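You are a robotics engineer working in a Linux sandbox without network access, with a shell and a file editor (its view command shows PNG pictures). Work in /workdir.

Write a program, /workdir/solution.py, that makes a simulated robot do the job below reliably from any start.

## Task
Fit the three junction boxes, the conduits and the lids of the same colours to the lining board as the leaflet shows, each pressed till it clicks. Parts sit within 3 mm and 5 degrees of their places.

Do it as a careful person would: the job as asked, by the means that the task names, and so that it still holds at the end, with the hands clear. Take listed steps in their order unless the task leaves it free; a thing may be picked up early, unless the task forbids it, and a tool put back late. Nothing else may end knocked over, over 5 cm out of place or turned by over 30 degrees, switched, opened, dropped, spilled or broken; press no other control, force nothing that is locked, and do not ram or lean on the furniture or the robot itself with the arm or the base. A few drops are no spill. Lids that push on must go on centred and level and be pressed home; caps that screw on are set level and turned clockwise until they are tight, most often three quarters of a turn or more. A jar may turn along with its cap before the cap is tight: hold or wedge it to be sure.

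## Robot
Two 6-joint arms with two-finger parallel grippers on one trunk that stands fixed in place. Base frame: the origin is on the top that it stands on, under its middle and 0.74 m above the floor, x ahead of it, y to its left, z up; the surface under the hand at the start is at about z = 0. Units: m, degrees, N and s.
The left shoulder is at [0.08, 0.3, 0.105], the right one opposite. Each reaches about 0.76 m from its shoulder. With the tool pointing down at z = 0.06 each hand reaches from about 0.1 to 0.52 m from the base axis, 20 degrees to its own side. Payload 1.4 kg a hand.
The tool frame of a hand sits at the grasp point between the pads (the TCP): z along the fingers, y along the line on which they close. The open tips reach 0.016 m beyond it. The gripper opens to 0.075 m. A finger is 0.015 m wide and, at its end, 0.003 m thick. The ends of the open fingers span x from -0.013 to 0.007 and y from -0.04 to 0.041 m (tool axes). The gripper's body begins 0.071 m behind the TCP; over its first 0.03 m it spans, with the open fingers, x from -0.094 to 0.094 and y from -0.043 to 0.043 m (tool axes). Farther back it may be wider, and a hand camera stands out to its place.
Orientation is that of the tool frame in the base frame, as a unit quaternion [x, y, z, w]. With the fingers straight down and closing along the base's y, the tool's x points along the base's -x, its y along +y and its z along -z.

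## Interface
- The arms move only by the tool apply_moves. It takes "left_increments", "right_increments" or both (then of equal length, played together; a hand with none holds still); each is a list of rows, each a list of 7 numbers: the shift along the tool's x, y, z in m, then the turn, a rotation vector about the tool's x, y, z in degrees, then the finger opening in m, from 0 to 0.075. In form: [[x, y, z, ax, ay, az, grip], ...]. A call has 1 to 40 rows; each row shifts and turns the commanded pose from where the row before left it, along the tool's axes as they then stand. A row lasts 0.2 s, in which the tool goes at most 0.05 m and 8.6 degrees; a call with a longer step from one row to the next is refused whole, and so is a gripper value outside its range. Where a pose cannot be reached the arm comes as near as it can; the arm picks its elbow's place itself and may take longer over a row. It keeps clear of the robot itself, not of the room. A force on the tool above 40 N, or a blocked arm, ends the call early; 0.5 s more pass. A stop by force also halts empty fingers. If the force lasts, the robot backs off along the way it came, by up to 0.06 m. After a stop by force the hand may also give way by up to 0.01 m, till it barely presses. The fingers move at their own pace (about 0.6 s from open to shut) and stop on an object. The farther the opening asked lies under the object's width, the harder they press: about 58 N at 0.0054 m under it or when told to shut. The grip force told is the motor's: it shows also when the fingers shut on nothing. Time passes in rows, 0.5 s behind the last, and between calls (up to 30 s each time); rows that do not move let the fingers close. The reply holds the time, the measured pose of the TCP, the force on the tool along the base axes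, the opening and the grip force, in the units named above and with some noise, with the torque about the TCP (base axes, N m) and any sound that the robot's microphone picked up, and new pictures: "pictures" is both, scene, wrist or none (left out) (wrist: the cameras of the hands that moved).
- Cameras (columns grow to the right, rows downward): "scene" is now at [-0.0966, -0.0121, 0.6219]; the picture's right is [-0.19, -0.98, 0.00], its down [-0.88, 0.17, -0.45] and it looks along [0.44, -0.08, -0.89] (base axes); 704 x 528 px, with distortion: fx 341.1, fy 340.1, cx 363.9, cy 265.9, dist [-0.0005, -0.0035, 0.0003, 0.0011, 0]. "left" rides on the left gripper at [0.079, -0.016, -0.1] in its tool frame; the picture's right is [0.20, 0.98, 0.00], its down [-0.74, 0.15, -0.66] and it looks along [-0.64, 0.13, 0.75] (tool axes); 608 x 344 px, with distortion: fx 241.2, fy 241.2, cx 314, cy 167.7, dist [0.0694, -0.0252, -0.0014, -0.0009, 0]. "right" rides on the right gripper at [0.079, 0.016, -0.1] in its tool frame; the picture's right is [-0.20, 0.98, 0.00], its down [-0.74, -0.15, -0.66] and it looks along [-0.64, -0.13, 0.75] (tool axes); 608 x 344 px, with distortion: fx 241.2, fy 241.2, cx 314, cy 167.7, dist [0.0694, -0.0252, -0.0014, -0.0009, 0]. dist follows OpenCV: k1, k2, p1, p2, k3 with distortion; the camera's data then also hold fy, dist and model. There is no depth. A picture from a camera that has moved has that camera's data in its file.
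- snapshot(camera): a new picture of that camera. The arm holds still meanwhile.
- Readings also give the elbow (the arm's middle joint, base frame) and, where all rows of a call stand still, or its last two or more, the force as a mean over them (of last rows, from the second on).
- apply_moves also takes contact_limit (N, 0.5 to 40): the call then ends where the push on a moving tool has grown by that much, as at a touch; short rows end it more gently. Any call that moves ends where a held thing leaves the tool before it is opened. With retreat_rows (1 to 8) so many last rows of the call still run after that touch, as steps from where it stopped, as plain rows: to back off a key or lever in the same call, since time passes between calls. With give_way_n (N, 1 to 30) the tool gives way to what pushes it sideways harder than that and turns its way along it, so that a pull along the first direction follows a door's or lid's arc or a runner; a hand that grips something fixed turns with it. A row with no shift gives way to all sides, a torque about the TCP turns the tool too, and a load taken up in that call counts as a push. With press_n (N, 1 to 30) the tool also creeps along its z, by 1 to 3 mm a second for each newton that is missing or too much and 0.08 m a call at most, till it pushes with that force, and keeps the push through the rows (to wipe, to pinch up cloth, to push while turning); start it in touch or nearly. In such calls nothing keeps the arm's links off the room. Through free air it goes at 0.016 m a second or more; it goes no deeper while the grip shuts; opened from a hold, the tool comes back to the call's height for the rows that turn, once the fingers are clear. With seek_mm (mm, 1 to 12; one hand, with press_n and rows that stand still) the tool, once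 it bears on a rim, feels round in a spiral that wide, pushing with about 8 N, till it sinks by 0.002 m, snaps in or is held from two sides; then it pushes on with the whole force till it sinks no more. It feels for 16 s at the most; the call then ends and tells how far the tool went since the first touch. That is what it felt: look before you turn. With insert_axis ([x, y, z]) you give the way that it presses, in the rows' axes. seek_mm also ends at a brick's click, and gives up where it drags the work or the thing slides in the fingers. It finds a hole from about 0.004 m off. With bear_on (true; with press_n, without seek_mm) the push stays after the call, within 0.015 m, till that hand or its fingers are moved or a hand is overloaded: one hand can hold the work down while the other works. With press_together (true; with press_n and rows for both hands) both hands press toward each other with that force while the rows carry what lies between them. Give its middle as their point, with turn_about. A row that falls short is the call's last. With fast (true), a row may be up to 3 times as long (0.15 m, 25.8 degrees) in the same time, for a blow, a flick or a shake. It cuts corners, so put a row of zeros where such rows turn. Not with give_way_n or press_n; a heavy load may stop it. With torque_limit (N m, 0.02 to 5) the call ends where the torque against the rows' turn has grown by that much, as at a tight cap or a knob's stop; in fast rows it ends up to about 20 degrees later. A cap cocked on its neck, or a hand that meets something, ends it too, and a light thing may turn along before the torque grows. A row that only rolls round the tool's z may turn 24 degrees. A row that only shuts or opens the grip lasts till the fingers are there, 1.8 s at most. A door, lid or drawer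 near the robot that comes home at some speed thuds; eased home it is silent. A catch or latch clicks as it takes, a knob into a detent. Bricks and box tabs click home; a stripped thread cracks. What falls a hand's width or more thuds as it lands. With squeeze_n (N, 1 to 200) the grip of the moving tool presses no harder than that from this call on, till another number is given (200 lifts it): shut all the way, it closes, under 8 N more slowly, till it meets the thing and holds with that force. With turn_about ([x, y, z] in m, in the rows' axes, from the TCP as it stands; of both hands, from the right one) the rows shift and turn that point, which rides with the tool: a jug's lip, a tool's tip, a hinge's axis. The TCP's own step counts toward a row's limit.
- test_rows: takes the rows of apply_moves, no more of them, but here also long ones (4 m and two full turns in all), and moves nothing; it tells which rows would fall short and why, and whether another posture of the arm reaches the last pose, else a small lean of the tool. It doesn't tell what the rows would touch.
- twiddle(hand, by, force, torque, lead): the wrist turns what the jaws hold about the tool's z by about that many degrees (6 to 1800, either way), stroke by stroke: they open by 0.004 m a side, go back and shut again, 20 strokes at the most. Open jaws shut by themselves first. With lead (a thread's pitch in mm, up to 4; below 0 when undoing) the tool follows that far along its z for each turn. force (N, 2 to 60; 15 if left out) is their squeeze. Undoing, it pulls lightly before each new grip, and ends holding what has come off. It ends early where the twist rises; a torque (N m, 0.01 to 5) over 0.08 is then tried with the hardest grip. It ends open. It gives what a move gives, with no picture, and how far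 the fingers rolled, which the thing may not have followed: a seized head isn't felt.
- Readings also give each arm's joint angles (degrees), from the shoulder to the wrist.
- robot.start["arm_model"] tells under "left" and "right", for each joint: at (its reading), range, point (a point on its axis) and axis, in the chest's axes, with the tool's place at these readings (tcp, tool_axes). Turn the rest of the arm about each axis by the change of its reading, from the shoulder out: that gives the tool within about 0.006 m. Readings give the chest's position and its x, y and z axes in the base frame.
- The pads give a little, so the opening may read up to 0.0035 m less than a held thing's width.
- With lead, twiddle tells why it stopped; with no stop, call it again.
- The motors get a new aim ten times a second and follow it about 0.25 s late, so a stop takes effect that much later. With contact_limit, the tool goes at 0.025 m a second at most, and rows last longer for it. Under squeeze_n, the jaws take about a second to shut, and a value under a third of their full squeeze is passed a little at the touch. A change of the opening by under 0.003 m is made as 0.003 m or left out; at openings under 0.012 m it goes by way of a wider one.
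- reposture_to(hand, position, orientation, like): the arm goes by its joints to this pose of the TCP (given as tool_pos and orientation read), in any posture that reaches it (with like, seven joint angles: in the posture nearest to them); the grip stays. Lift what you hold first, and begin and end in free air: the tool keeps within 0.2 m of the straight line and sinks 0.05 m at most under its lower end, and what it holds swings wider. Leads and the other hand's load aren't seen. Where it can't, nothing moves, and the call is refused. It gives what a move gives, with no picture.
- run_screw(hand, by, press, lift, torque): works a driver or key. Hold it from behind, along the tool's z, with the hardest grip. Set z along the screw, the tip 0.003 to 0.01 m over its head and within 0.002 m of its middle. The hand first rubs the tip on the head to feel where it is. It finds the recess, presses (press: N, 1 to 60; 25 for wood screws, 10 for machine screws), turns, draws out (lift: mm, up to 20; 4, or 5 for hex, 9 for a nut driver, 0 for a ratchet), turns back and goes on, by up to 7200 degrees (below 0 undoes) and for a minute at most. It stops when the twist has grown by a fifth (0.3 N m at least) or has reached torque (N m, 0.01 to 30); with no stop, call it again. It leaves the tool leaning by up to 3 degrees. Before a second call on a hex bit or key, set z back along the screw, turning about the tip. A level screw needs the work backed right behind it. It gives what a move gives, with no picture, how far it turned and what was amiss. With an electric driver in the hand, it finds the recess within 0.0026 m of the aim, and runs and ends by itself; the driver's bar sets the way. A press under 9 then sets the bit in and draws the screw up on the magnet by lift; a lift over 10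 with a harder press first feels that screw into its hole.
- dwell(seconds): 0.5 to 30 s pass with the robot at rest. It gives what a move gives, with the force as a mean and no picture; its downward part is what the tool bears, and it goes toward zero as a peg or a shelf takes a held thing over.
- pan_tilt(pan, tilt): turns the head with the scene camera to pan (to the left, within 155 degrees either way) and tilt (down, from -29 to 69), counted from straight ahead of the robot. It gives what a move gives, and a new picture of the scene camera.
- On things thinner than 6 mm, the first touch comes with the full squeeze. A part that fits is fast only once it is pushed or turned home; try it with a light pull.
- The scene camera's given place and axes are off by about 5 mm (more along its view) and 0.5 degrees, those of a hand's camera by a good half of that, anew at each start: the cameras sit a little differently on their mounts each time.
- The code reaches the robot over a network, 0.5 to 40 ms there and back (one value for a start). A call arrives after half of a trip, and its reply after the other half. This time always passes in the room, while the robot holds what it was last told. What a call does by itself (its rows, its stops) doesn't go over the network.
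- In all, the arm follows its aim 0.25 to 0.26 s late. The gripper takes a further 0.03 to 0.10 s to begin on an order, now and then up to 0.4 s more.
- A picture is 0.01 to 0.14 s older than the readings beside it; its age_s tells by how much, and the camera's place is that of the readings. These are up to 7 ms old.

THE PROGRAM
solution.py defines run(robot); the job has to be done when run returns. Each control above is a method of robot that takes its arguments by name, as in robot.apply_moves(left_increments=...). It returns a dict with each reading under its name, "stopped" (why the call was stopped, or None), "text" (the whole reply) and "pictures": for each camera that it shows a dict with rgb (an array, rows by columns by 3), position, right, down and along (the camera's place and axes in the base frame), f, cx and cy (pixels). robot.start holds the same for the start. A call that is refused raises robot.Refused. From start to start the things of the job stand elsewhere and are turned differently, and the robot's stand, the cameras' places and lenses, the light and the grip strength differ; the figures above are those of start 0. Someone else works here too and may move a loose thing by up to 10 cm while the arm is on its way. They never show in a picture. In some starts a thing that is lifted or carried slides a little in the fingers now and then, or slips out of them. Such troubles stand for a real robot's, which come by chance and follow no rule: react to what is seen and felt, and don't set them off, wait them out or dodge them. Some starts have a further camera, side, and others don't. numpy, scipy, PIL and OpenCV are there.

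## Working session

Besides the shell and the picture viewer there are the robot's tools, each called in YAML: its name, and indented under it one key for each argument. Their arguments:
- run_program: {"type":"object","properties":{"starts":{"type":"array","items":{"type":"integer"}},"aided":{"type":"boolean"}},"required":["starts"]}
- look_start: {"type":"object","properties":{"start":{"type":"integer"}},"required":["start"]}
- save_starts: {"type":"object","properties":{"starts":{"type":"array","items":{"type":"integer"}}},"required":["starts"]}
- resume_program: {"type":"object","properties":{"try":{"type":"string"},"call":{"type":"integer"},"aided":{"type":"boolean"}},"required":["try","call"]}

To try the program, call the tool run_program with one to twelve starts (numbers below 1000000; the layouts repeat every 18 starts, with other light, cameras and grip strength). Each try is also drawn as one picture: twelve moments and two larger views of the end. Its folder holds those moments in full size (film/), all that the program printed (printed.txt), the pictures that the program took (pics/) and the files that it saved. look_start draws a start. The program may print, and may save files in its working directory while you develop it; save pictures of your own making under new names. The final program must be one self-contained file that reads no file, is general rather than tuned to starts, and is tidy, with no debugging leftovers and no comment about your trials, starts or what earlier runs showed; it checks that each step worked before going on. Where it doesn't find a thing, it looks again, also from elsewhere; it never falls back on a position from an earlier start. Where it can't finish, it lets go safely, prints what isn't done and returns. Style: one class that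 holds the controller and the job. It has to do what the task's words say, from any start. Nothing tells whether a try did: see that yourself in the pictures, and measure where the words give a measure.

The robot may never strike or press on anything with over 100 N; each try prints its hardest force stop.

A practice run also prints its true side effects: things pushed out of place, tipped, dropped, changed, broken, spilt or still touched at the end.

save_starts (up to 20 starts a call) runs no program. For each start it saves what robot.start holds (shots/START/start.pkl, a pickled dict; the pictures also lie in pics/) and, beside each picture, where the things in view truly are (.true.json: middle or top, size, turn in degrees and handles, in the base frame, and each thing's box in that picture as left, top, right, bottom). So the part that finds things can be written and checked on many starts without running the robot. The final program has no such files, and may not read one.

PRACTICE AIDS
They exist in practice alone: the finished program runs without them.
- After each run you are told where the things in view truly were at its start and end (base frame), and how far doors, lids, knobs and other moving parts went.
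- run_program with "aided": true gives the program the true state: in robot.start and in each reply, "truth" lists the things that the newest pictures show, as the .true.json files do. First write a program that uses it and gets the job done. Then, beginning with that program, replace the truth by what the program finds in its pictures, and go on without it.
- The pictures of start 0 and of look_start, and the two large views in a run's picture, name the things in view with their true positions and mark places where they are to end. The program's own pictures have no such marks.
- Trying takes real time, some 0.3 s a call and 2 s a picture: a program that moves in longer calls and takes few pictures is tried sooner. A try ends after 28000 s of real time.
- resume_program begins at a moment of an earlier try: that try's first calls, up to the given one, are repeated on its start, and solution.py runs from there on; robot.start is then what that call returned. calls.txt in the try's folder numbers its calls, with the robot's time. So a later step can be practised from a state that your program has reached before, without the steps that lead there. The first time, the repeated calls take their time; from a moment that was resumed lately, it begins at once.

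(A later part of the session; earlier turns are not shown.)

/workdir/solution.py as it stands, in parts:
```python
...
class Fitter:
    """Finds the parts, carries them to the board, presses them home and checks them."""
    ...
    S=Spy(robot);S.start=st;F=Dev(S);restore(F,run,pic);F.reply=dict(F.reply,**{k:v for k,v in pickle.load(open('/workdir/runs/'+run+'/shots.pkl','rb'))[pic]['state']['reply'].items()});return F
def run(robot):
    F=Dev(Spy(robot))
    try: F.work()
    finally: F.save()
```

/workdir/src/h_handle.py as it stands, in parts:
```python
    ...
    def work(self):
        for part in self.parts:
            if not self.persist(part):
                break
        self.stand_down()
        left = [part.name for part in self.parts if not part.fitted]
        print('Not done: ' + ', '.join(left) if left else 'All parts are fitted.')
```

```bash
cd /workdir; cat src/e_*.py src/f_*.py
```

```text
    # ------------------------------------------------------------ finding things

    def survey(self):
        """Park both arms and find everything loose with the head camera; what it misses keeps its last known pose."""
        self.park()
        pictures = self.look_round()
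        if self.board.pose is None:
            self.find_board(pictures)
        for picture in pictures:
            self.sight(picture, self.board)
        earlier = [(part, part.pose) for part in self.parts if part.pose is None or part.pose[2, 3] < BOARD_TOP - 0.005]
        for part, _ in earlier:
            part.pose = None
        self.find_leaflet(pictures)
        self.find_rack(pictures)
        self.find_parts(pictures)
        if self.missing():
            self.park(posture=REARED)
            self.find_parts(self.look_round())
        for part, pose in earlier:
            if part.pose is None:
                part.pose = pose

    def search(self, part):
        """Look over the table for a part with the hands' cameras."""
        for hand, (radius, azimuth) in product(SIDE, ((0.5, 60), (0.5, 20), (0.5, -20), (0.3, -50))):
            self.take_up(hand)
            place = shift(0.06, 0.3 * SIDE[hand]) @ rz(azimuth * SIDE[hand]) @ shift(radius)
            self.travel(hand, self.viewpoint(hand, place[:3, 3]))
            self.find_parts([self.take_picture(hand)])
            if part.pose is not None:
                return
        raise Setback('it is not to be seen')

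    def missing(self):
        return [part for part in self.parts if part.pose is None]

    def find_parts(self, pictures):
        for part in self.missing():
            if part.material in COLOURS:
                self.find_coloured(pictures, part)
        self.find_conduits(pictures, [part for part in self.missing() if part.kind == 'conduit'])

    def look_round(self):
        pictures = []
        for pan in (38, -38, 0):
            self.robot.pan_tilt(pan=pan, tilt=55)
            self.reply = self.robot.dwell(seconds=0.5)
            pictures.append(self.take_picture('scene'))
        return pictures

    @staticmethod
    def best_picture(pictures, pose):
        """The picture that shows this pose nearest to its middle."""
        places = np.array([(inv(picture.pose) @ pose)[:3, 3] for picture in pictures])
        return pictures[np.argmax(places[:, 2] / norm(places))]

    def find_board(self, pictures):
        """The board is a wooden rectangle with three holes and a coloured label beside each."""
        grid, resample = plan_view(pictures, BOARD_TOP, 0.006)
        patches = [(WOOD, -1, -135, 135, -220, 220), (WOOD, 2, -115, 115, -200, 200)]
        for colour, (x, y) in HOLES.items():
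            label = np.sign(y) * 173
            patches += [(WOOD, -3, x - 24, x + 24, y - 24, y + 24), (colour, 20, x - 20, x + 20, label - 6, label + 6)]
        views = [resample([picture.looks[material] for picture in pictures]) for material in range(WOOD + 1)]
        self.board.pose = best_overlay(views, grid, patches, range(0, 360, 5))[1]
        self.board.doubt = spread((12, 12, 0.01), (0.001, 0.001, 3))
        if not self.sight(pictures[-1], self.board):
            self.board.pose = None
            raise Setback('the board is not to be seen')
        self.board.doubt = FIXED

    def hidden(self, pictures, resample, things):
        """Plan view of where these things cover the table."""
        return resample([render(picture, [(thing.model, inv(picture.pose) @ thing.pose) for thing in things], 2)[2] >= 0
                         for picture in pictures])

    def find_leaflet(self, pictures):
        """The leaflet is told by its drawings of the boxes, which lie at two heights."""
        views, patches = [], []
        for height, x, half, places in ((0.225, 29, 8, (21, -82, -182)), (0.177, 3, 12, (55, -45, -146))):
            grid, resample = plan_view(pictures, height, 0.004)
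            for colour, y in zip(COLOURS, places):
                patches += [(len(views), weight, x - r, x + r, y - r, y + r) for weight, r in ((1.2, half), (-0.2, 2 * half))]
                views.append(resample([picture.looks[colour] for picture in pictures]))
        score, pose = best_overlay(views, grid, patches, range(-40, 41, 2))
        if score > 0.3:
            self.leaflet.pose = shift(z=-height) @ pose

    def find_rack(self, pictures):
        """The rack is the wood that is left over."""
        grid, resample = plan_view(pictures, 0.01, 0.004)
        free = 1 - self.hidden(pictures, resample, self.standing(self.rack))
        wood = resample([picture.looks[WOOD] for picture in pictures]) * free
        tubes = ridges(resample([picture.light for picture in pictures]), 0.004) * (1 - wood) * free
        patches = [(0, 2, -42, 42, -88, 88), (0, -1, -60, 60, -105, 105), (1, 0.6, -42, 42, -88, 88)]
        score, pose = best_overlay([wood, tubes], grid, patches, range(-90, 90, 3))
        if score > 0.3:
            self.rack.pose, self.rack.doubt = shift(z=-0.01) @ pose, spread((4, 4, 0.1), (0.1, 0.1, 1.5))
            self.sight(self.best_picture(pictures, self.rack.pose), self.rack, least=0.3)

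    def find_coloured(self, pictures, part):
        """Put a box or lid on the unclaimed blob of its colour that its outline covers best."""
        colour, cell, best = part.material, 0.002, 0
        grid, resample = plan_view(pictures, 0.0, cell)
        own = cv2.morphologyEx(resample([picture.looks[colour] for picture in pictures]), cv2.MORPH_CLOSE, disc(13))
        unclear = resample([np.maximum(picture.looks[:WOOD].sum(0), ramp(-picture.light, -3.6, -3.2)) for picture in pictures])
        claimed = [thing for thing in self.standing() if thing is self.leaflet or getattr(thing, 'material', None) == colour]
        evidence = (own - 1 + np.maximum(own, unclear)) * (1 - self.hidden(pictures, resample, claimed + self.arms(pictures)))
        _, _, stats, centres = cv2.connectedComponentsWithStats((evidence > 0).astype(np.uint8))
        for column, row in centres[1:][stats[1:, cv2.CC_STAT_AREA] * cell ** 2 > 0.001].astype(int):
            spot = shift(*grid[row, column])
            eye = self.best_picture(pictures, spot).pose[:3, 3]
            window = np.s_[max(row - 60, 0):row + 60, max(column - 60, 0):column + 60]
            for pose in spot @ rz(np.arange(0, 90, 10)) @ shift(z=part.rest):
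                corners = move(pose, part.model.corners)
                shadow = (eye + (corners - eye) * eye[2] / (eye[2] - corners[:, 2:]))[:, :2]
                middle, outline = shadow.mean(0), np.zeros((101, 101), np.float32)
                cv2.fillConvexPoly(outline, cv2.convexHull(((shadow - middle) / cell + 50.5)[:, ::-1].astype(np.int32)), 1)
                score = cv2.filter2D(evidence[window], -1, outline, borderType=cv2.BORDER_CONSTANT)
                if score.max() > max(best, 0.4 * outline.sum()):
                    offset = (grid[window].reshape(-1, 3)[score.argmax(), :2] - middle) * (1 - pose[2, 3] / eye[2])
                    best, part.pose = score.max(), shift(*offset) @ pose
        if best:
            part.doubt = spread((3, 3, 0.3), (0.1, 0.1, 6))
            self.sight(self.best_picture(pictures, part.pose), part, part.guesses, 0.3)
            part.doubt = ON_TABLE

    def find_conduits(self, pictures, parts):
        """Conduits are grey ridges that are lighter than the table beside them; the longest is taken first."""
        height, cell = 0.016, 0.003
        grid, resample = plan_view(pictures, height, cell)
        light = resample([picture.light for picture in pictures])
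        grey = 1 - resample([np.minimum(picture.looks[:WOOD + 1].sum(0), 1) for picture in pictures])
        on_rack = cv2.erode(self.hidden(pictures, resample, [thing for thing in self.standing() if thing is self.rack]), disc(5))
        covered = self.hidden(pictures, resample, self.standing(self.rack) + self.arms(pictures))
        evidence = (2 * np.maximum(ridges(light, cell), on_rack) * grey - 1) * (1 - covered)
        evidence[(light == 0) | (np.hypot(grid[..., 0], abs(grid[..., 1]) - 0.3) > 0.72)] = -1
        for part in sorted(parts, key=lambda part: -part.length):
            half = 500 * part.length
            patches = [(0, 1, -half, half, -4, 4), (1, -0.5, half + 5, half + 35, -4, 4), (1, -0.5, -half - 35, -half - 5, -4, 4)]
            score, pose = best_overlay([evidence, np.maximum(evidence, 0)], grid, patches, range(0, 180, 3))
            if score > 0.15:
                local = move(inv(pose), grid)
                evidence[(abs(local[..., 0]) < part.length / 2 + 0.01) & (abs(local[..., 1]) < 0.012)] = -0.5
                part.pose = pose
                self.lay_down(part, self.best_picture(pictures, pose).pose[:3, 3], 0.005)

    def lay_down(self, part, eye, above):
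        """Slide a conduit along the lines of sight till it rests on the table or the rack."""
        places = np.linspace(-0.5, 0.5, 41) * part.length
        seen = move(part.pose, np.outer(places, (1, 0, 0)))
        heights = np.full(len(places), part.rest)
        for _ in range(2):
            points = eye + (seen - eye) * ((heights + above - eye[2]) / (seen[:, 2] - eye[2]))[:, None]
            props = np.full(len(places), part.rest)
            if self.rack.pose is not None:
                x, y, _ = abs(move(inv(self.rack.pose), points)).T
                props += (y < 0.088) * (x < 0.04) * np.where(x > 0.024, 0.012, 0.003)
            slopes = np.linspace(-0.25, 0.25, 101)
            middles = (props - np.outer(slopes, places)).max(1)
            best = np.argmin(middles + 1e-4 * abs(slopes))
            heights = middles[best] + slopes[best] * places
        along = points[-1] - points[0]
        part.pose = shift(*points[20, :2], heights[20]) @ rz(np.degrees(np.arctan2(along[1], along[0]))) @ ry(-np.degrees(slopes[best]))
        height, tilt = (4, 3) if props.max() > part.rest else (1, 1)
        part.doubt = spread((8, 6, height), (0.01, tilt, 0.6 / part.length))

    # ------------------------------------------------------------ moving

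    def play(self, hand, poses, **options):
        """Lead an arm's aim through these poses; False if the robot stopped on the way."""
        rows, fell_short = [], False
        for pose in poses:
            step = between(self.aim[hand], pose)
            offset, turned = step[:3].round(4), np.degrees(step[3:]).round(1)
            self.aim[hand] = self.aim[hand] @ twist(np.r_[offset, np.radians(turned)])
            rows.append([*offset.tolist(), *turned.tolist(), self.opening[hand]])
        for first in range(0, len(rows), 40):
            self.reply = self.robot.apply_moves(**{hand + '_increments': rows[first:first + 40]}, pictures='none', **options)
            fell_short |= 'out of reach' in self.reply['text']
            for sound in re.findall('snap|click|pop', self.reply.get('heard', '')):
                self.clicked = sound != 'pop'
            if self.reply['stopped']:
                break
        if fell_short or self.reply['stopped']:
            self.aim[hand] = self.reading(hand)
        return not self.reply['stopped']

    def follow(self, hand, waypoints, step=0.035, **options):
        """Turn the joints evenly from each waypoint to the next."""
        path, poses = [inverse(hand, self.aim[hand]), *waypoints], []
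        if np.isnan(path).any():
            raise Setback('a pose is out of reach')
        for a, b in zip(path, path[1:]):
            fine = forward(hand, np.linspace(a, b, 21))
            distance, angle = apart(fine[:-1], fine[1:])
            count = int(20 * max(distance.max() / step, angle.max() / 8)) + 1
            poses += list(forward(hand, np.linspace(a, b, count + 1)[1:])) + [fine[-1]] * (count > 1)
        return self.play(hand, poses, **options)

    def glide(self, hand, *tools, step=0.01, **options):
        """Move the tool straight from pose to pose, leading each joint by as much as its friction holds it back."""
        stops, waypoints = [self.tool_pose(hand), *tools], []
        for a, b in zip(stops, stops[1:]):
            count = int(apart(a, b)[0] / step) + 1
            path = self.joints_for(hand, a @ twist(np.linspace(0, 1, count + 1)[:, None] * between(a, b)))
            waypoints += list(path[1:] + abs(FRICTION) * np.tanh((path[1:] - path[0]) / 0.15))
        return self.follow(hand, waypoints, **options)

    def reach(self, hand, tool):
        """Glide to a pose and make up for what the arm trails behind; False if something holds it back."""
        self.glide(hand, tool)
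        for _ in range(2):
            if 0.003 < apart(self.tool_pose(hand), tool)[0] < 0.02:
                self.follow(hand, [inverse(hand, self.aim[hand]) + self.joints_for(hand, tool) - self.joints(hand)] * 3)
        return apart(self.tool_pose(hand), tool)[0] < 0.006

    def settle(self, hand, tool):
        """Bring the tool exactly to a nearby pose in free air: a fading shake frees the joints from their friction."""
        goal = self.joints_for(hand, tool)
        fade = np.linspace(2, 0, 11) * (-1) ** np.arange(11)
        for _ in range(3):
            if not self.follow(hand, [goal, *(goal + np.outer(fade, FRICTION))]):
                raise Setback('the arm was stopped')
            self.aim[hand] = self.reading(hand)
            distance, angle = apart(self.tool_pose(hand), tool)
            if distance < 0.0012 and angle < 0.4:
                return

    def pushing(self, hand, joints, grasp, force):
        """The aim at which the soft joints, held at these angles, push a grasped part straight down."""
        nudged = joints[..., None, :] + np.degrees(1e-4) * np.eye(7, 6, -1)
        heights = (self.tool_pose(hand, nudged) @ inv(grasp)[..., None, :, :])[..., 2, 3]
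        return joints - np.degrees(force * (heights[..., 1:] - heights[..., :1]) / 1e-4 / STIFFNESS)

    def bear_down(self, part, poses, force, shake):
        """Push a held part down along these poses; a shake overcomes the joints' friction."""
        path = self.pushing(part.holder, self.joints_for(part.holder, poses @ part.grasp), part.grasp, force)
        return self.follow(part.holder, np.clip(path + np.outer(shake * (-1) ** np.arange(len(path)), FRICTION), LOWEST, HIGHEST))

    def set_fingers(self, hand, opening):
        self.opening[hand] = float(np.clip(opening, 0, WIDEST))
        self.play(hand, [self.aim[hand]] * 3)

    def room(self, hand, joints, gap, things, load=None, most=0.03):
        """How far the arm, the hand and its load stay from these things, for each row of joint angles."""
        spheres, tools = hand_spheres(hand, gap), self.tool_pose(hand, joints)
        room = np.minimum(clearance(things, move(tools, spheres[:, :3]), spheres[:, 3], most), fold_room(hand, joints))
        room = np.minimum(room, clearance(things, arm_spheres(hand, joints + self.error[hand][:6]), 0.045, most))
        if load is not None:
            points = move(tools @ inv(load.grasp), load.model.points[::len(load.model.points) // 120])
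            room = np.minimum(room, np.minimum(clearance(things, points, 0, most), off_upper_arm(hand, joints, points).min(-1) - 0.045))
        return room

    def travel(self, hand, goal):
        """Go to these joint angles by the lowest of some arches that keeps clear of everything."""
        if np.isnan(goal).any():
            raise Setback('a pose is out of reach')
        if hand in self.parked:
            self.parked.remove(hand)
            self.follow(hand, [np.r_[REARED[0] * SIDE[hand], TUCKED], np.r_[goal[0], TUCKED]])
        start, choices = self.joints(hand), []
        arches = sorted(((a, b) for a in (0, 6, 14, 25) for b in (0, 6, 14, 25)), key=sum)
        routes = [[raised(start, a)] * (a > 0) + [raised(goal, b)] * (b > 0) + [goal] for a, b in arches]
        routes += [[raised(start, a), np.r_[start[0], TUCKED[:4], start[5]], np.r_[goal[0], TUCKED[:4], goal[5]], raised(goal, a), goal]
                   for a in (12, 0)]
        for route in routes:
            path = np.vstack([np.linspace(a, b, int(abs(b - a).max() / 3) + 3) for a, b in zip([start] + route, route)])
            room = self.room(hand, path, self.reply[hand + '_finger_gap'], self.standing(), self.load(hand))
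            gone = np.r_[0, np.cumsum(norm(np.diff(forward(hand, path)[:, :3, 3], axis=0)))]
            needed = np.minimum(0.028, np.minimum(room[0] + 0.3 * gone, room[-1] + 0.3 * (gone[-1] - gone)) - 0.003)
            choices.append(((needed - room).max(), route))
            if choices[-1][0] <= 0:
                break
        if not self.follow(hand, min(choices, key=lambda choice: choice[0])[1]):
            raise Setback('the arm was stopped')

    def park(self, hands=tuple(SIDE), posture=PARKED):
        """Fold arms away to the rear, where they hide little and are in nobody's way."""
        for hand in hands:
            goal = np.r_[posture[0] * SIDE[hand], posture[1:]]
            if hand not in self.parked:
                self.travel(hand, np.r_[self.joints(hand)[0], TUCKED])
                self.follow(hand, [np.r_[goal[0], TUCKED]])
                self.parked.add(hand)
            if abs(self.joints(hand) - goal).max() > 15:
                self.follow(hand, [goal])

    def viewpoint(self, hand, point, roll=0.0):
        """Joint angles from which a hand's camera sees this point from well above everything."""
        base = shift(0.06, 0.3 * SIDE[hand])
        x, y = point[:2] - base[:2, 3]
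        radii = np.clip(np.hypot(x, y) - 0.12, 0.2, 0.42) - np.arange(0, 0.2, 0.02)
        tools = base @ rz(np.degrees(np.arctan2(y, x))) @ shift(radii[:, None], 0, 0.17) @ ry(-np.arange(0, 41, 4)) @ rz(roll) @ DOWN
        joints = self.joints_for(hand, tools).reshape(-1, 6)
        joints = joints[slack(joints) > 4]
        return joints[np.argmax(self.room(hand, joints, WIDEST, self.standing(), most=0.05).round(3))]

    def vantage(self, hand, part, tool):
        """Joint angles near a grasp from which the camera looks steeply down on the part, or on one end of a long one."""
        slide, lift, lean, roll = (axis.ravel() for axis in np.meshgrid(
            np.unique(np.linspace(-0.6, 0.6, 13) * part.length), part.hover + np.array([0.015, 0.04, 0.07]),
            np.arange(-30, 31, 10), (0, -40, 40, -80, 80)))
        tools = shift(z=lift) @ part.pose @ shift(slide) @ inv(part.pose) @ tool @ ry(lean) @ rz(roll)
        joints = self.joints_for(hand, tools)
        able = slack(joints) > 1
        if not able.any():
            raise Setback('it is out of reach')
        joints, cameras = joints[able], tools[able] @ inv(self.fingers[hand])
        ends = move(part.pose, part.model.corners.mean(0) + np.outer((-0.5, 0.5), (part.length, 0, 0)))
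        seen, sight_lines = move(inv(cameras), ends), cameras[:, None, :3, 3] - ends
        x, y = seen[..., 0] / seen[..., 2], seen[..., 1] / seen[..., 2]
        along = ends[:, None] + np.linspace(0.08, 0.7, 8)[:, None] * sight_lines[:, :, None]
        hidden = ramp(-clearance(self.standing(part), along, 0), -0.006, 0)
        cost = (ramp(abs(x), 0.7, 1.1) + ramp(abs(y + 0.35), 0.15, 0.35) + hidden) * 3 + norm(sight_lines[..., :2]) / sight_lines[..., 2]
        cost = cost.min(1) + norm(joints - self.joints_for(hand, tool)) / 100
        cost += 20 * ramp(-self.room(hand, joints, WIDEST, self.standing()), -0.015, 0)
        return joints[cost.argmin()]

    def take_up(self, hand):
        """Make this the working arm; the first time, learn its errors from some views of the board."""
        self.park([other for other in SIDE if other != hand])
        if hand in self.calibrated:
            return
        seen, fingers_seen = 0, False
        for y, roll in ((0, 0), (-0.12, 35), (0.12, -35), (0, 20), (0.12, 0), (-0.12, 0)):
            self.travel(hand, self.viewpoint(hand, move(self.board.pose, np.array([0, y, 0]))[0], roll))
            picture = self.take_picture(hand)
            fingers_seen = fingers_seen or self.sight_fingers(picture)
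            seen += self.sight(picture, self.board)
            if seen == 3:
                self.calibrated.add(hand)
                return
        raise Setback("the hand's camera does not find the board")
```

```bash
cd /workdir; cat src/g_*.py src/h_*.py; ./mk r3; cat dev/sumlog.sh
```

```text
    # ------------------------------------------------------------ planning

    def seat(self, part):
        return self.board.pose @ part.seat

    @staticmethod
    def backed_off(tool, distance):
        """The tool moved as nearly upward as it can with a part between its fingers."""
        up = np.array([0, 0, 1]) - tool[..., 2:3, 1] * tool[..., :3, 1]
        return shift(*np.moveaxis(distance * up / norm(up)[..., None], -1, 0)) @ tool

    def rate(self, hand, part, site, grasps, force=0):
        """For each grasp of a part: what it costs to hold or press the part so at this site, and which of its like turns is best."""
        tools = site @ part.alike[:, None] @ grasps
        stack = self.joints_for(hand, np.array([self.backed_off(tools, lift) for lift in (0, 0.006, 0.02, part.hover)]))
        pressing = self.pushing(hand, stack[0], grasps, force)
        spare, cost = np.minimum(slack(stack).min(0), slack(pressing) + 4), np.full(tools.shape[:2], np.inf)
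        able = spare > 2
        if able.any():
            room = self.room(hand, stack[:, able], part.width + 0.005, self.standing(part))
            _, shoulder, elbow, pitch, side, _ = stack[0, able].T
            lean = 180 - shoulder - elbow - pitch
            cost[able] = (2 * ramp(-spare[able], -12, -2) ** 2 + ((lean - 10) / 30) ** 2 + (side / 30) ** 2 + 2 * ramp(-elbow, -75, -35) ** 2
                          + 4 * ramp(-room[1:].min(0), -0.01, 0) ** 2 + 20 * ramp(-room.min(0), -0.001, 0.002)
                          + 20 * ramp(-fold_room(hand, pressing[able]), -0.03, 0.02) ** 2 * (force > 0))
        cost += (grasps[:, 0, 3] / 0.04) ** 2 * (part.kind == 'conduit')
        return SimpleNamespace(site=site, cost=cost.min(0), turn=part.alike[cost.argmin(0)])

    def free_sites(self, part):
        """Poses on the table between the arms where a part can be put down to be taken anew."""
        headings = np.arange(0, 360, 45) if part.kind == 'box' else np.arange(0, 180, 45) if part.kind == 'conduit' else [0]
        x, y = np.mgrid[0.1:0.5:0.02, -0.5:0.51:0.05].reshape(2, -1)
        sites = (shift(x, y, part.rest)[:, None] @ rz(headings))
        things = self.standing(part)
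        points = move(shift(z=0.001) @ sites, part.model.points[::len(part.model.points) // 60])
        free = clearance(things, points, 0, table=False).min(1)
        order = np.argsort(abs(y) - 8 * free)
        chosen = []
        for index in order[free[order] > 0.012]:
            if len(chosen) < 4 and all(np.hypot(x[index] - x[other], y[index] - y[other]) > 0.08 for other in chosen):
                chosen.append(index)
        return sites[chosen].reshape(-1, 4, 4)

    def plan(self, part):
        """The cheapest way to carry a part to its seat, or to a site from where that goes better."""
        def best_carry(source, target):
            costs = {hand: source[hand].cost + target[hand].cost for hand in SIDE}
            hand = min(SIDE, key=lambda hand: costs[hand].min())
            index = costs[hand].argmin()
            return SimpleNamespace(cost=costs[hand][index], hand=hand, grasp=part.grasps[index], turn=source[hand].turn[index],
                                   target=target[hand].site @ target[hand].turn[index], final=target is seat)

        here = {hand: self.rate(hand, part, part.pose, part.grasps) for hand in SIDE}
        seat = {hand: self.rate(hand, part, self.seat(part), part.grasps, 22) for hand in SIDE}
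        best = best_carry(here, seat)
        if best.cost > min(seat[hand].cost.min() for hand in SIDE) + min(here[hand].cost.min() for hand in SIDE) + 3:
            for site in self.free_sites(part):
                there = {hand: self.rate(hand, part, site, part.grasps) for hand in SIDE}
                carry = best_carry(here, there)
                carry.cost += best_carry(there, seat).cost + 1.5
                best = min(best, carry, key=lambda carry: carry.cost)
        if best.cost > 40:
            raise Setback('no hand can take it there')
        return best

    # ------------------------------------------------------------ handling

    def held_pose(self, part):
        return self.tool_pose(part.holder) @ inv(part.grasp)

    def opening_for(self, hand, part, tool):
        """An opening that leaves the fingers as far from the part as from its neighbours."""
        joints = self.joints_for(hand, np.array([self.backed_off(tool, lift) for lift in (0.006, 0.02, part.hover)]))
        room = self.room(hand, joints, part.width, self.standing(part)).min()
        return part.width + np.clip(np.nan_to_num(room), 0.005, 0.018)

    def inspect(self, hand, part, joints, by_end=False):
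        """Look at a loose part with the hand's camera."""
        self.travel(hand, joints)
        if not self.sight(self.take_picture(hand), part, part.guesses, by_end=by_end):
            part.pose = None
            raise Setback('it is not where it was seen')

    def approach(self, part):
        """Hover over a part with the hand that suits it, and measure its pose; returns the plan for carrying it."""
        carry, conduit = self.plan(part), part.kind == 'conduit'
        for _ in range(3):
            hand, tool = carry.hand, part.pose @ carry.turn @ carry.grasp
            self.take_up(hand)
            self.opening[hand] = WIDEST
            self.inspect(hand, part, self.vantage(hand, part, tool), conduit)
            carry = self.plan(part)
            if carry.hand == hand:
                break
        else:
            raise Setback('neither hand suits it')
        if conduit:
            part.doubt = np.minimum(part.doubt, spread((0.3, 6, 2), 3))
        tool = part.pose @ carry.turn @ carry.grasp
        self.opening[hand] = self.opening_for(hand, part, tool)
        self.inspect(hand, part, self.joints_for(hand, self.backed_off(tool, part.hover)))
        return carry

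    def pick_up(self, part, carry):
        hand, tool = carry.hand, part.pose @ carry.turn @ carry.grasp
        self.settle(hand, self.backed_off(tool, part.hover))
        if not self.reach(hand, tool):
            raise Setback('the fingers met something')
        self.set_fingers(hand, 0)
        if not self.holds(hand, part):
            part.pose = None
            raise Setback('the fingers missed it')
        part.holder = hand
        part.grasp = part.taken = carry.grasp @ twist(between(tool, self.tool_pose(hand)) * (1, 0, 1, 0, 1, 0))
        self.glide(hand, shift(z=0.8 * part.hover) @ self.tool_pose(hand))

    def holds(self, hand, part):
        return abs(self.reply[hand + '_finger_gap'] - part.width + 0.001) < 0.004

    def look_at_load(self, hand, part):
        picture = self.take_picture(hand)
        if not self.holds(hand, part) or not self.sight_load(picture, part):
            raise Setback('it is not seen in the hand')
        return picture

    def line_up(self, hand, part, pose):
        """Bring a held part exactly to a pose over the board, looking at both."""
        for _ in range(4):
            self.sight(self.look_at_load(hand, part), self.board)
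            miss = between(pose, self.held_pose(part))
            if norm(miss[:2]) < 0.0012 and abs(miss[2]) < 0.004 and np.degrees(norm(miss[3:])) < 1:
                return
            self.settle(hand, pose @ part.grasp)

    def feel_in(self, part, seat, reach):
        """Circle a part under a light push at the height where it may get caught, so that it drops in."""
        time, phase = np.linspace(0, 1, 22), np.arange(22) * 2 * np.pi / 7
        swell = np.minimum(np.minimum(1, 0.3 + 2 * time), 4 * (1 - time))
        x, y = reach * swell * np.array(part.sway)[:, None] * (np.cos(phase), np.sin(phase))
        self.bear_down(part, seat @ shift(x, y, part.catch - 0.002) @ rz(2 * swell * np.sin(0.7 * phase)), 3, 1.2 * swell)

    def is_down(self, part):
        return self.held_pose(part)[2, 3] - self.seat(part)[2, 3] < 0.005

    def press(self, part, seat):
        """Push a part down harder and harder till it clicks, then ease off. Without a click, try it with a light pull."""
        poses, shake = np.array([seat] * 6), np.linspace(1, 0, 6)
        for force in (8, 12, 16, 20, 25, 30, 35):
            if not self.bear_down(part, poses, force, shake) or self.clicked:
                break
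            if not self.is_down(part):
                return False
        if not self.clicked:
            self.bear_down(part, shift(z=0.004) @ poses, -4, shake)
            if not self.is_down(part):
                raise Setback('it does not click home')
        self.bear_down(part, poses[:3], 1, 0)
        return True

    def let_go(self, hand, part):
        tool = self.tool_pose(hand)
        part.pose, part.holder = self.held_pose(part), None
        self.set_fingers(hand, self.opening_for(hand, part, tool))
        self.glide(hand, self.backed_off(self.tool_pose(hand), part.hover))

    def set_down(self, hand, part, site):
        self.travel(hand, self.joints_for(hand, shift(z=0.03) @ site @ part.grasp))
        self.look_at_load(hand, part)
        self.settle(hand, shift(z=0.016) @ site @ part.grasp)
        self.glide(hand, shift(z=-0.004) @ site @ part.grasp, step=0.004)
        self.let_go(hand, part)
        part.pose, part.doubt = site, ON_TABLE

    def insert(self, hand, part, seat):
        x, y, z = self.board.pose[:3, :3] @ part.gate
        self.travel(hand, self.joints_for(hand, shift(x, y, z + 0.012) @ seat @ part.grasp))
        for reach in (1, 1.4, 1.8):
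            self.line_up(hand, part, shift(x, y, z) @ seat)
            self.clicked = False
            self.glide(hand, *shift((x, 0), (y, 0), part.catch + np.array([0.006, -0.001])) @ seat @ part.grasp, step=0.004)
            self.feel_in(part, seat, reach)
            if self.press(part, seat):
                self.let_go(hand, part)
                return
            self.glide(hand, shift(x, y, z + 0.004) @ seat @ part.grasp)
        raise Setback('it does not go in')

    def check(self, hand, part, seat):
        """See that a part which has been let go sits in its place."""
        for again in (False, True):
            part.pose, part.doubt = seat, spread((2, 2, 2), (2, 2, 2))
            if again:
                self.travel(hand, self.vantage(hand, part, seat @ part.grasp))
            picture = self.take_picture(hand)
            self.sight(picture, self.board)
            if self.sight(picture, part, part.guesses):
                distance, angle = apart(seat, part.pose)
                if distance < 0.003 and angle < 5:
                    part.pose, part.doubt, part.fitted = seat, spread(0.5, 0.5), True
                    return
        raise Setback('it does not sit in its place')

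    def fit(self, part):
        """Carry a part to its seat, by way of the table if it has to be taken anew, and press it home."""
        for _ in range(4):
            carry = self.approach(part)
            self.pick_up(part, carry)
            if carry.final:
                self.insert(carry.hand, part, carry.target)
                self.check(carry.hand, part, carry.target)
                return
            self.set_down(carry.hand, part, carry.target)
        raise Setback('no grasp takes it to its seat')

    # ------------------------------------------------------------ the whole job

    def free_hands(self):
        """Draw the hands up, and put down on the table whatever they hold."""
        for hand in set(SIDE) - self.parked:
            part = self.load(hand)
            if part is not None and not self.holds(hand, part):
                part.pose = part.holder = None
            if self.load(hand) is None:
                self.set_fingers(hand, max(self.opening[hand], self.reply[hand + '_finger_gap'] + 0.005))
            if self.tool_pose(hand)[2, 3] < 0.12:
                self.glide(hand, self.backed_off(self.tool_pose(hand), 0.04))
            if self.load(hand) is not None:
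                options = [self.rate(hand, part, site, part.grasp[None]) for site in (*self.free_sites(part), part.pose)]
                best = min(options, key=lambda option: option.cost[0] + 5 * (option is options[-1]))
                self.set_down(hand, part, best.site @ best.turn[0])

    def persist(self, part):
        """Fit a part; after each setback, clear the hands and survey the table anew."""
        for attempt in range(6):
            try:
                if attempt:
                    self.free_hands()
                if attempt or self.board.pose is None:
                    self.survey()
                if part.pose is None:
                    self.search(part)
                self.fit(part)
                return True
            except Setback as setback:
                self.note(part, setback)
        return False

    def stand_down(self):
        """End with empty hands, folded away; a part that can be carried nowhere is lowered where it is."""
        for _ in range(2):
            try:
                self.free_hands()
                self.park()
                return
            except Setback:
                for part in filter(None, map(self.load, SIDE)):
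                    below = shift(z=part.rest - self.held_pose(part)[2, 3]) @ self.tool_pose(part.holder)
                    self.glide(part.holder, below, contact_limit=8)
                    self.let_go(part.holder, part)

    def work(self):
        for part in self.parts:
            if not self.persist(part):
                break
        self.stand_down()
        left = [part.name for part in self.parts if not part.fitted]
        print('Not done: ' + ', '.join(left) if left else 'All parts are fitted.')
#!/bin/bash
# per run: setbacks, stops, retries, click forces
for d in /workdir/runs/$1_start*; do echo "== $(basename $d) $(grep CHECK $d/log.txt | wc -l) checks, $(grep CHECK $d/log.txt | tail -1 | sed 's/.* t /t /')  clicks at: $(awk '/bear 3 /{n++; c=0} /bear/&&/CLICK/&&!c{printf "%s ",$3; c=1} /CHECK/{if(n>1)printf "(%d tries) ",n; if(!c)printf "NONE "; n=0}' $d/log.txt)"; grep -n "SETBACK\|STOP\|heard': '[^s]" $d/log.txt | sed 's/  */ /g; s/; the commanded.*//' | cut -c1-170 | head -${2:-8}; done
```

```bash
cd /workdir; cat dev/sub.py; python3 - <<'E'
import re
p='src/h_handle.py';s=open(p).read()
s=s.replace("""    def persist(self, part):
""","""    @staticmethod
    def note(part, setback):
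        print(f'{part.name}: {setback}')

    def persist(self, part):
""")
open(p,'w').write(s)
open('dev/final_tail.py','w').write('''

def run(robot):
    Fitter(robot).work()
''')
open('mkfinal','w').write('''#!/bin/bash
cd /workdir; cat src/[a-y]_*.py dev/final_tail.py > solution.py; python3 -m py_compile solution.py
''')
E
chmod +x mkfinal; ./mk r3; tail -5 solution.py
```

```text
def sub(f,a,b,n=1):
    s=open('/workdir/src/'+f).read()
    assert s.count(a)>=1,(f,a)
    open('/workdir/src/'+f,'w').write(s.replace(a,b) if n==0 else s.replace(a,b,n))
def cut(f,a,b,new):
    s=open('/workdir/src/'+f).read();i=s.index(a);j=s.index(b,i+1) if b else len(s)
    open('/workdir/src/'+f,'w').write(s[:i]+new+s[j:])
    S=Spy(robot);S.start=st;F=Dev(S);restore(F,run,pic);F.reply=dict(F.reply,**{k:v for k,v in pickle.load(open('/workdir/runs/'+run+'/shots.pkl','rb'))[pic]['state']['reply'].items()});return F
def run(robot):
    F=Dev(Spy(robot))
    try: F.work()
    finally: F.save()
```

run_program:
  starts: [18,19,23,25]
  aided: true

```text
start 18: the program ran to its end; ended at 770 s after 342 calls; force stops 0; side effects: none; picture: runs/025_start18/film.png
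truly, at the start (base frame, m): junction box middle [0.555, -0.403, 0.027], turned 74.0 degrees; box lid middle [0.406, -0.584, 0.014], turned 58.0 degrees; junction box middle [0.344, -0.439, 0.027], turned 38.0 degrees; box lid middle [0.203, -0.387, 0.014], turned 101.0 degrees; junction box middle [0.462, -0.375, 0.027], turned 82.0 degrees; box lid middle [0.087, -0.473, 0.014], turned -53.0 degrees; long conduit middle [0.277, 0.281, 0.019], turned 180.0 degrees; medium conduit middle [0.297, 0.361, 0.01], turned 178.0 degrees; short conduit middle [0.418, 0.158, 0.01], turned -179.0 degrees; insulating tape middle [0.71, 0.4, 0.01], turned -90.0 degrees; leaflet middle [0.572, -0.085, 0.133], turned -96.0 degrees
truly, at the end (base frame, m): junction box middle [0.255, 0.03, 0.056], turned -90.0 degrees; box lid middle [0.255, 0.03, 0.09], turned -180.0 degrees; junction box middle [0.255, -0.23, 0.056], turned -90.0 degrees; box lid middle [0.255, -0.23, 0.09], turned 180.0 degrees; junction box middle [0.395, -0.23, 0.056], turned -90.0 degrees; box lid middle [0.395, -0.23, 0.09], turned 90.0 degrees; long conduit middle [0.395, -0.066, 0.064], turned 90.0 degrees; medium conduit middle [0.255, -0.1, 0.064], turned 90.0 degrees; short conduit middle [0.325, -0.23, 0.064], turned -90.0 degrees
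All parts are fitted.

start 19: the program ran to its end; ended at 645 s after 297 calls; force stops 0; side effects: none; picture: runs/025_start19/film.png
truly, at the start (base frame, m): junction box middle [0.284, -0.375, 0.027], turned -162.0 degrees; box lid middle [0.15, -0.426, 0.014], turned -17.0 degrees; junction box middle [0.549, -0.406, 0.027], turned -130.0 degrees; box lid middle [0.198, -0.556, 0.014], turned -36.0 degrees; junction box middle [0.41, -0.445, 0.027], turned 3.0 degrees; box lid middle [0.312, -0.6, 0.014], turned -82.0 degrees; long conduit middle [0.36, 0.306, 0.022], turned 0.0 degrees; medium conduit middle [0.36, 0.244, 0.022], turned 0.0 degrees; short conduit middle [0.433, 0.145, 0.012], turned 144.0 degrees; insulating tape middle [0.71, 0.4, 0.01], turned -90.0 degrees; leaflet middle [0.614, -0.051, 0.133], turned -99.0 degrees
truly, at the end (base frame, m): junction box middle [0.255, 0.03, 0.056], turned -89.0 degrees; box lid middle [0.255, 0.03, 0.09], turned 90.0 degrees; junction box middle [0.255, -0.23, 0.056], turned -90.0 degrees; box lid middle [0.255, -0.23, 0.09], turned 0.0 degrees; junction box middle [0.395, -0.23, 0.056], turned -90.0 degrees; box lid middle [0.395, -0.23, 0.09], turned 0.0 degrees; long conduit middle [0.395, -0.066, 0.064], turned -90.0 degrees; medium conduit middle [0.255, -0.1, 0.064], turned -90.0 degrees; short conduit middle [0.325, -0.23, 0.064], turned 98.0 degrees
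All parts are fitted.

start 23: the program ran to its end; ended at 786 s after 337 calls; force stops 0; side effects: none; picture: runs/025_start23/film.png
truly, at the start (base frame, m): junction box middle [0.182, -0.092, 0.027], turned 83.0 degrees; box lid middle [0.294, -0.302, 0.014], turned -19.0 degrees; junction box middle [0.465, -0.136, 0.027], turned 15.0 degrees; box lid middle [0.181, -0.177, 0.014], turned -118.0 degrees; junction box middle [0.428, -0.259, 0.027], turned 133.0 degrees; box lid middle [0.342, -0.113, 0.014], turned 42.0 degrees; long conduit middle [0.375, 0.717, 0.01], turned 35.0 degrees; medium conduit middle [0.256, 0.506, 0.017], turned -170.0 degrees; short conduit middle [0.325, 0.442, 0.01], turned 80.0 degrees; leaflet middle [0.614, 0.198, 0.133], turned -78.0 degrees
truly, at the end (base frame, m): junction box middle [0.255, 0.33, 0.056], turned -90.0 degrees; box lid middle [0.255, 0.33, 0.09], turned -180.0 degrees; junction box middle [0.255, 0.07, 0.056], turned -90.0 degrees; box lid middle [0.255, 0.07, 0.09], turned -90.0 degrees; junction box middle [0.395, 0.07, 0.056], turned -90.0 degrees; box lid middle [0.395, 0.07, 0.09], turned 90.0 degrees; long conduit middle [0.395, 0.234, 0.064], turned -90.0 degrees; medium conduit middle [0.255, 0.2, 0.064], turned 90.0 degrees; short conduit middle [0.325, 0.07, 0.064], turned 90.0 degrees
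All parts are fitted.

start 25: the program ran to its end; ended at 138 s after 65 calls; force stops 0; side effects: none; picture: runs/025_start25/film.png
truly, at the start (base frame, m): junction box middle [0.116, -0.04, 0.027], turned 66.0 degrees; box lid middle [0.501, -0.182, 0.014], turned -16.0 degrees; junction box middle [0.474, -0.072, 0.027], turned 171.0 degrees; box lid middle [0.3, -0.196, 0.014], turned -107.0 degrees; junction box middle [0.339, -0.106, 0.027], turned -17.0 degrees; box lid middle [0.399, -0.226, 0.014], turned 75.0 degrees; long conduit middle [0.36, 0.606, 0.022], turned 0.0 degrees; medium conduit middle [0.445, 0.444, 0.01], turned 8.0 degrees; short conduit middle [0.433, 0.666, 0.01], turned 94.0 degrees; leaflet middle [0.611, 0.188, 0.133], turned -89.0 degrees
truly, at the end (base frame, m): junction box middle [0.255, 0.33, 0.056], turned -90.0 degrees; box lid middle [0.501, -0.182, 0.014], turned -16.0 degrees; junction box middle [0.476, -0.008, 0.027], turned 175.0 degrees; box lid middle [0.3, -0.196, 0.014], turned -107.0 degrees; junction box middle [0.339, -0.106, 0.027], turned -17.0 degrees; box lid middle [0.399, -0.226, 0.014], turned 75.0 degrees; long conduit middle [0.36, 0.606, 0.022], turned 0.0 degrees; medium conduit middle [0.445, 0.444, 0.01], turned 8.0 degrees; short conduit middle [0.433, 0.666, 0.01], turned 94.0 degrees; leaflet middle [0.611, 0.188, 0.133], turned -89.0 degrees
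SETBACK #58 blue box it is not where it was seen
SETBACK #59 blue box a pose is out of reach
SETBACK #60 blue box a pose is out of reach
SETBACK #61 blue box a pose is out of reach
SETBACK #62 blue box a pose is out of reach
SETBACK #63 blue box a pose is out of reach
Not done: blue box, green box, short conduit, medium conduit, long conduit, orange lid, blue lid, green lid
```

```bash
cd /workdir; dev/sumlog.sh 025; grep -v "settle\|sight board" runs/025_start25/log.txt | sed 's/  */ /g' | cut -c1-200 | tail -30; tail -12 runs/025_start25/calls.txt | cut -c1-250
```

```text
== 025_start18 9 checks, t 759.7 real 1234  clicks at: 25 8 8 3 8 8 16 12 12 
== 025_start19 9 checks, t 634.4 real 1083  clicks at: 25 8 25 8 8 8 16 12 16 
== 025_start23 9 checks, t 774.1 real 1265  clicks at: 20 25 25 8 8 20 12 12 12 
== 025_start25 1 checks, t 98.9 real 178  clicks at: 20 
51:SETBACK #58 blue box it is not where it was seen
53:SETBACK #59 blue box a pose is out of reach
55:SETBACK #60 blue box a pose is out of reach
57:SETBACK #61 blue box a pose is out of reach
59:SETBACK #62 blue box a pose is out of reach
61:SETBACK #63 blue box a pose is out of reach
 pic9 load True fit 0.78 353 in tool [ 0.9 0.3 0.2 -0. 0.1 -0. ]
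 #37 glide True err [-0.1 0.7 -1.6] 0.17 F [-0.1, 0.1, 0.4]
 #38 bear 3 True [-0.6 1. 6.5 0.3 0.3 -0.1] F [-0.9, 0.0, -1.1]
 #39 bear 8 True [-0.4 1.4 1.9 0.5 0.2 -0.1] F [0.7, 0.1, 8.4]
 #40 bear 12 True [-0.6 1.4 1.4 0.5 0.2 -0.1] F [-0.5, -0.1, 11.0]
 #41 bear 16 True [-0.9 2. 1. 0.4 0.1 -0.1] F [1.4, -0.3, 15.0]
 #42 apply_moves {} {'heard': 'snap'}
 #42 bear 20 True CLICK [-0.9 1.5 -0.6 0.6 0.3 -0.2] F [-1.2, 2.4, 18.2]
 #43 bear 1 True CLICK [ 0. 1.5 0.7 0.4 -0. -0.1] F [-0.3, 1.0, 2.8]
 #44 fingers 0.0675 0.0672 0.1
 #45 glide True err [ 0.2 -0.4 0.8] 0.30 F [-1.6, 0.4, -2.8]
 pic10 #46 sight orange box True fit 0.90 0.84 0.80 0.78 348 moved [-0.2 0. 1.2 -0.1 0.1 0.1] cam [ 0. -0. 0. -0. -0. -0.]
 CHECK orange box t 98.9 real 178
 plan blue box right stage [120. 0. 12. 0. 0. -45.] cost 2.0 q [ 31. 45. 62. 60. -10. -38.] -> [ 79. 5. 118. 42. -8. -33.] 1.5s
 pic11 fingers fit 0.76 125 [ 4.4 1.4 -2.9 0.1 0. -0.1]
 vantage [ -0. 1. -18. 16. 0. 0.]
 pic14 #58 sight blue box False fit 0.10 0.18 0.15 0.08 387 moved [-0. 0. 0. -0. 0. -0.] cam [-0. 0. -0. -0. 0. 0.]
SETBACK #58 blue box it is not where it was seen
 #59 fingers 0.0799 0.0749 0.0
SETBACK #59 blue box a pose is out of reach
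 #60 fingers 0.0799 0.0749 0.1
SETBACK #60 blue box a pose is out of reach
 #61 fingers 0.0799 0.0749 0.0
SETBACK #61 blue box a pose is out of reach
 #62 fingers 0.0799 0.0749 0.2
SETBACK #62 blue box a pose is out of reach
 #63 fingers 0.0799 0.0749 0.0
SETBACK #63 blue box a pose is out of reach
 #64 fingers 0.0799 0.0749 0.0
 #65 fingers 0.0799 0.0749 0.1
54 123.1 s snapshot
55 126.0 s apply_moves
56 126.0 s snapshot
57 129.1 s apply_moves
58 129.1 s snapshot
59 130.8 s apply_moves
60 131.9 s apply_moves
61 133.1 s apply_moves
62 134.2 s apply_moves
63 135.3 s apply_moves
64 136.4 s apply_moves
65 137.6 s apply_moves
```

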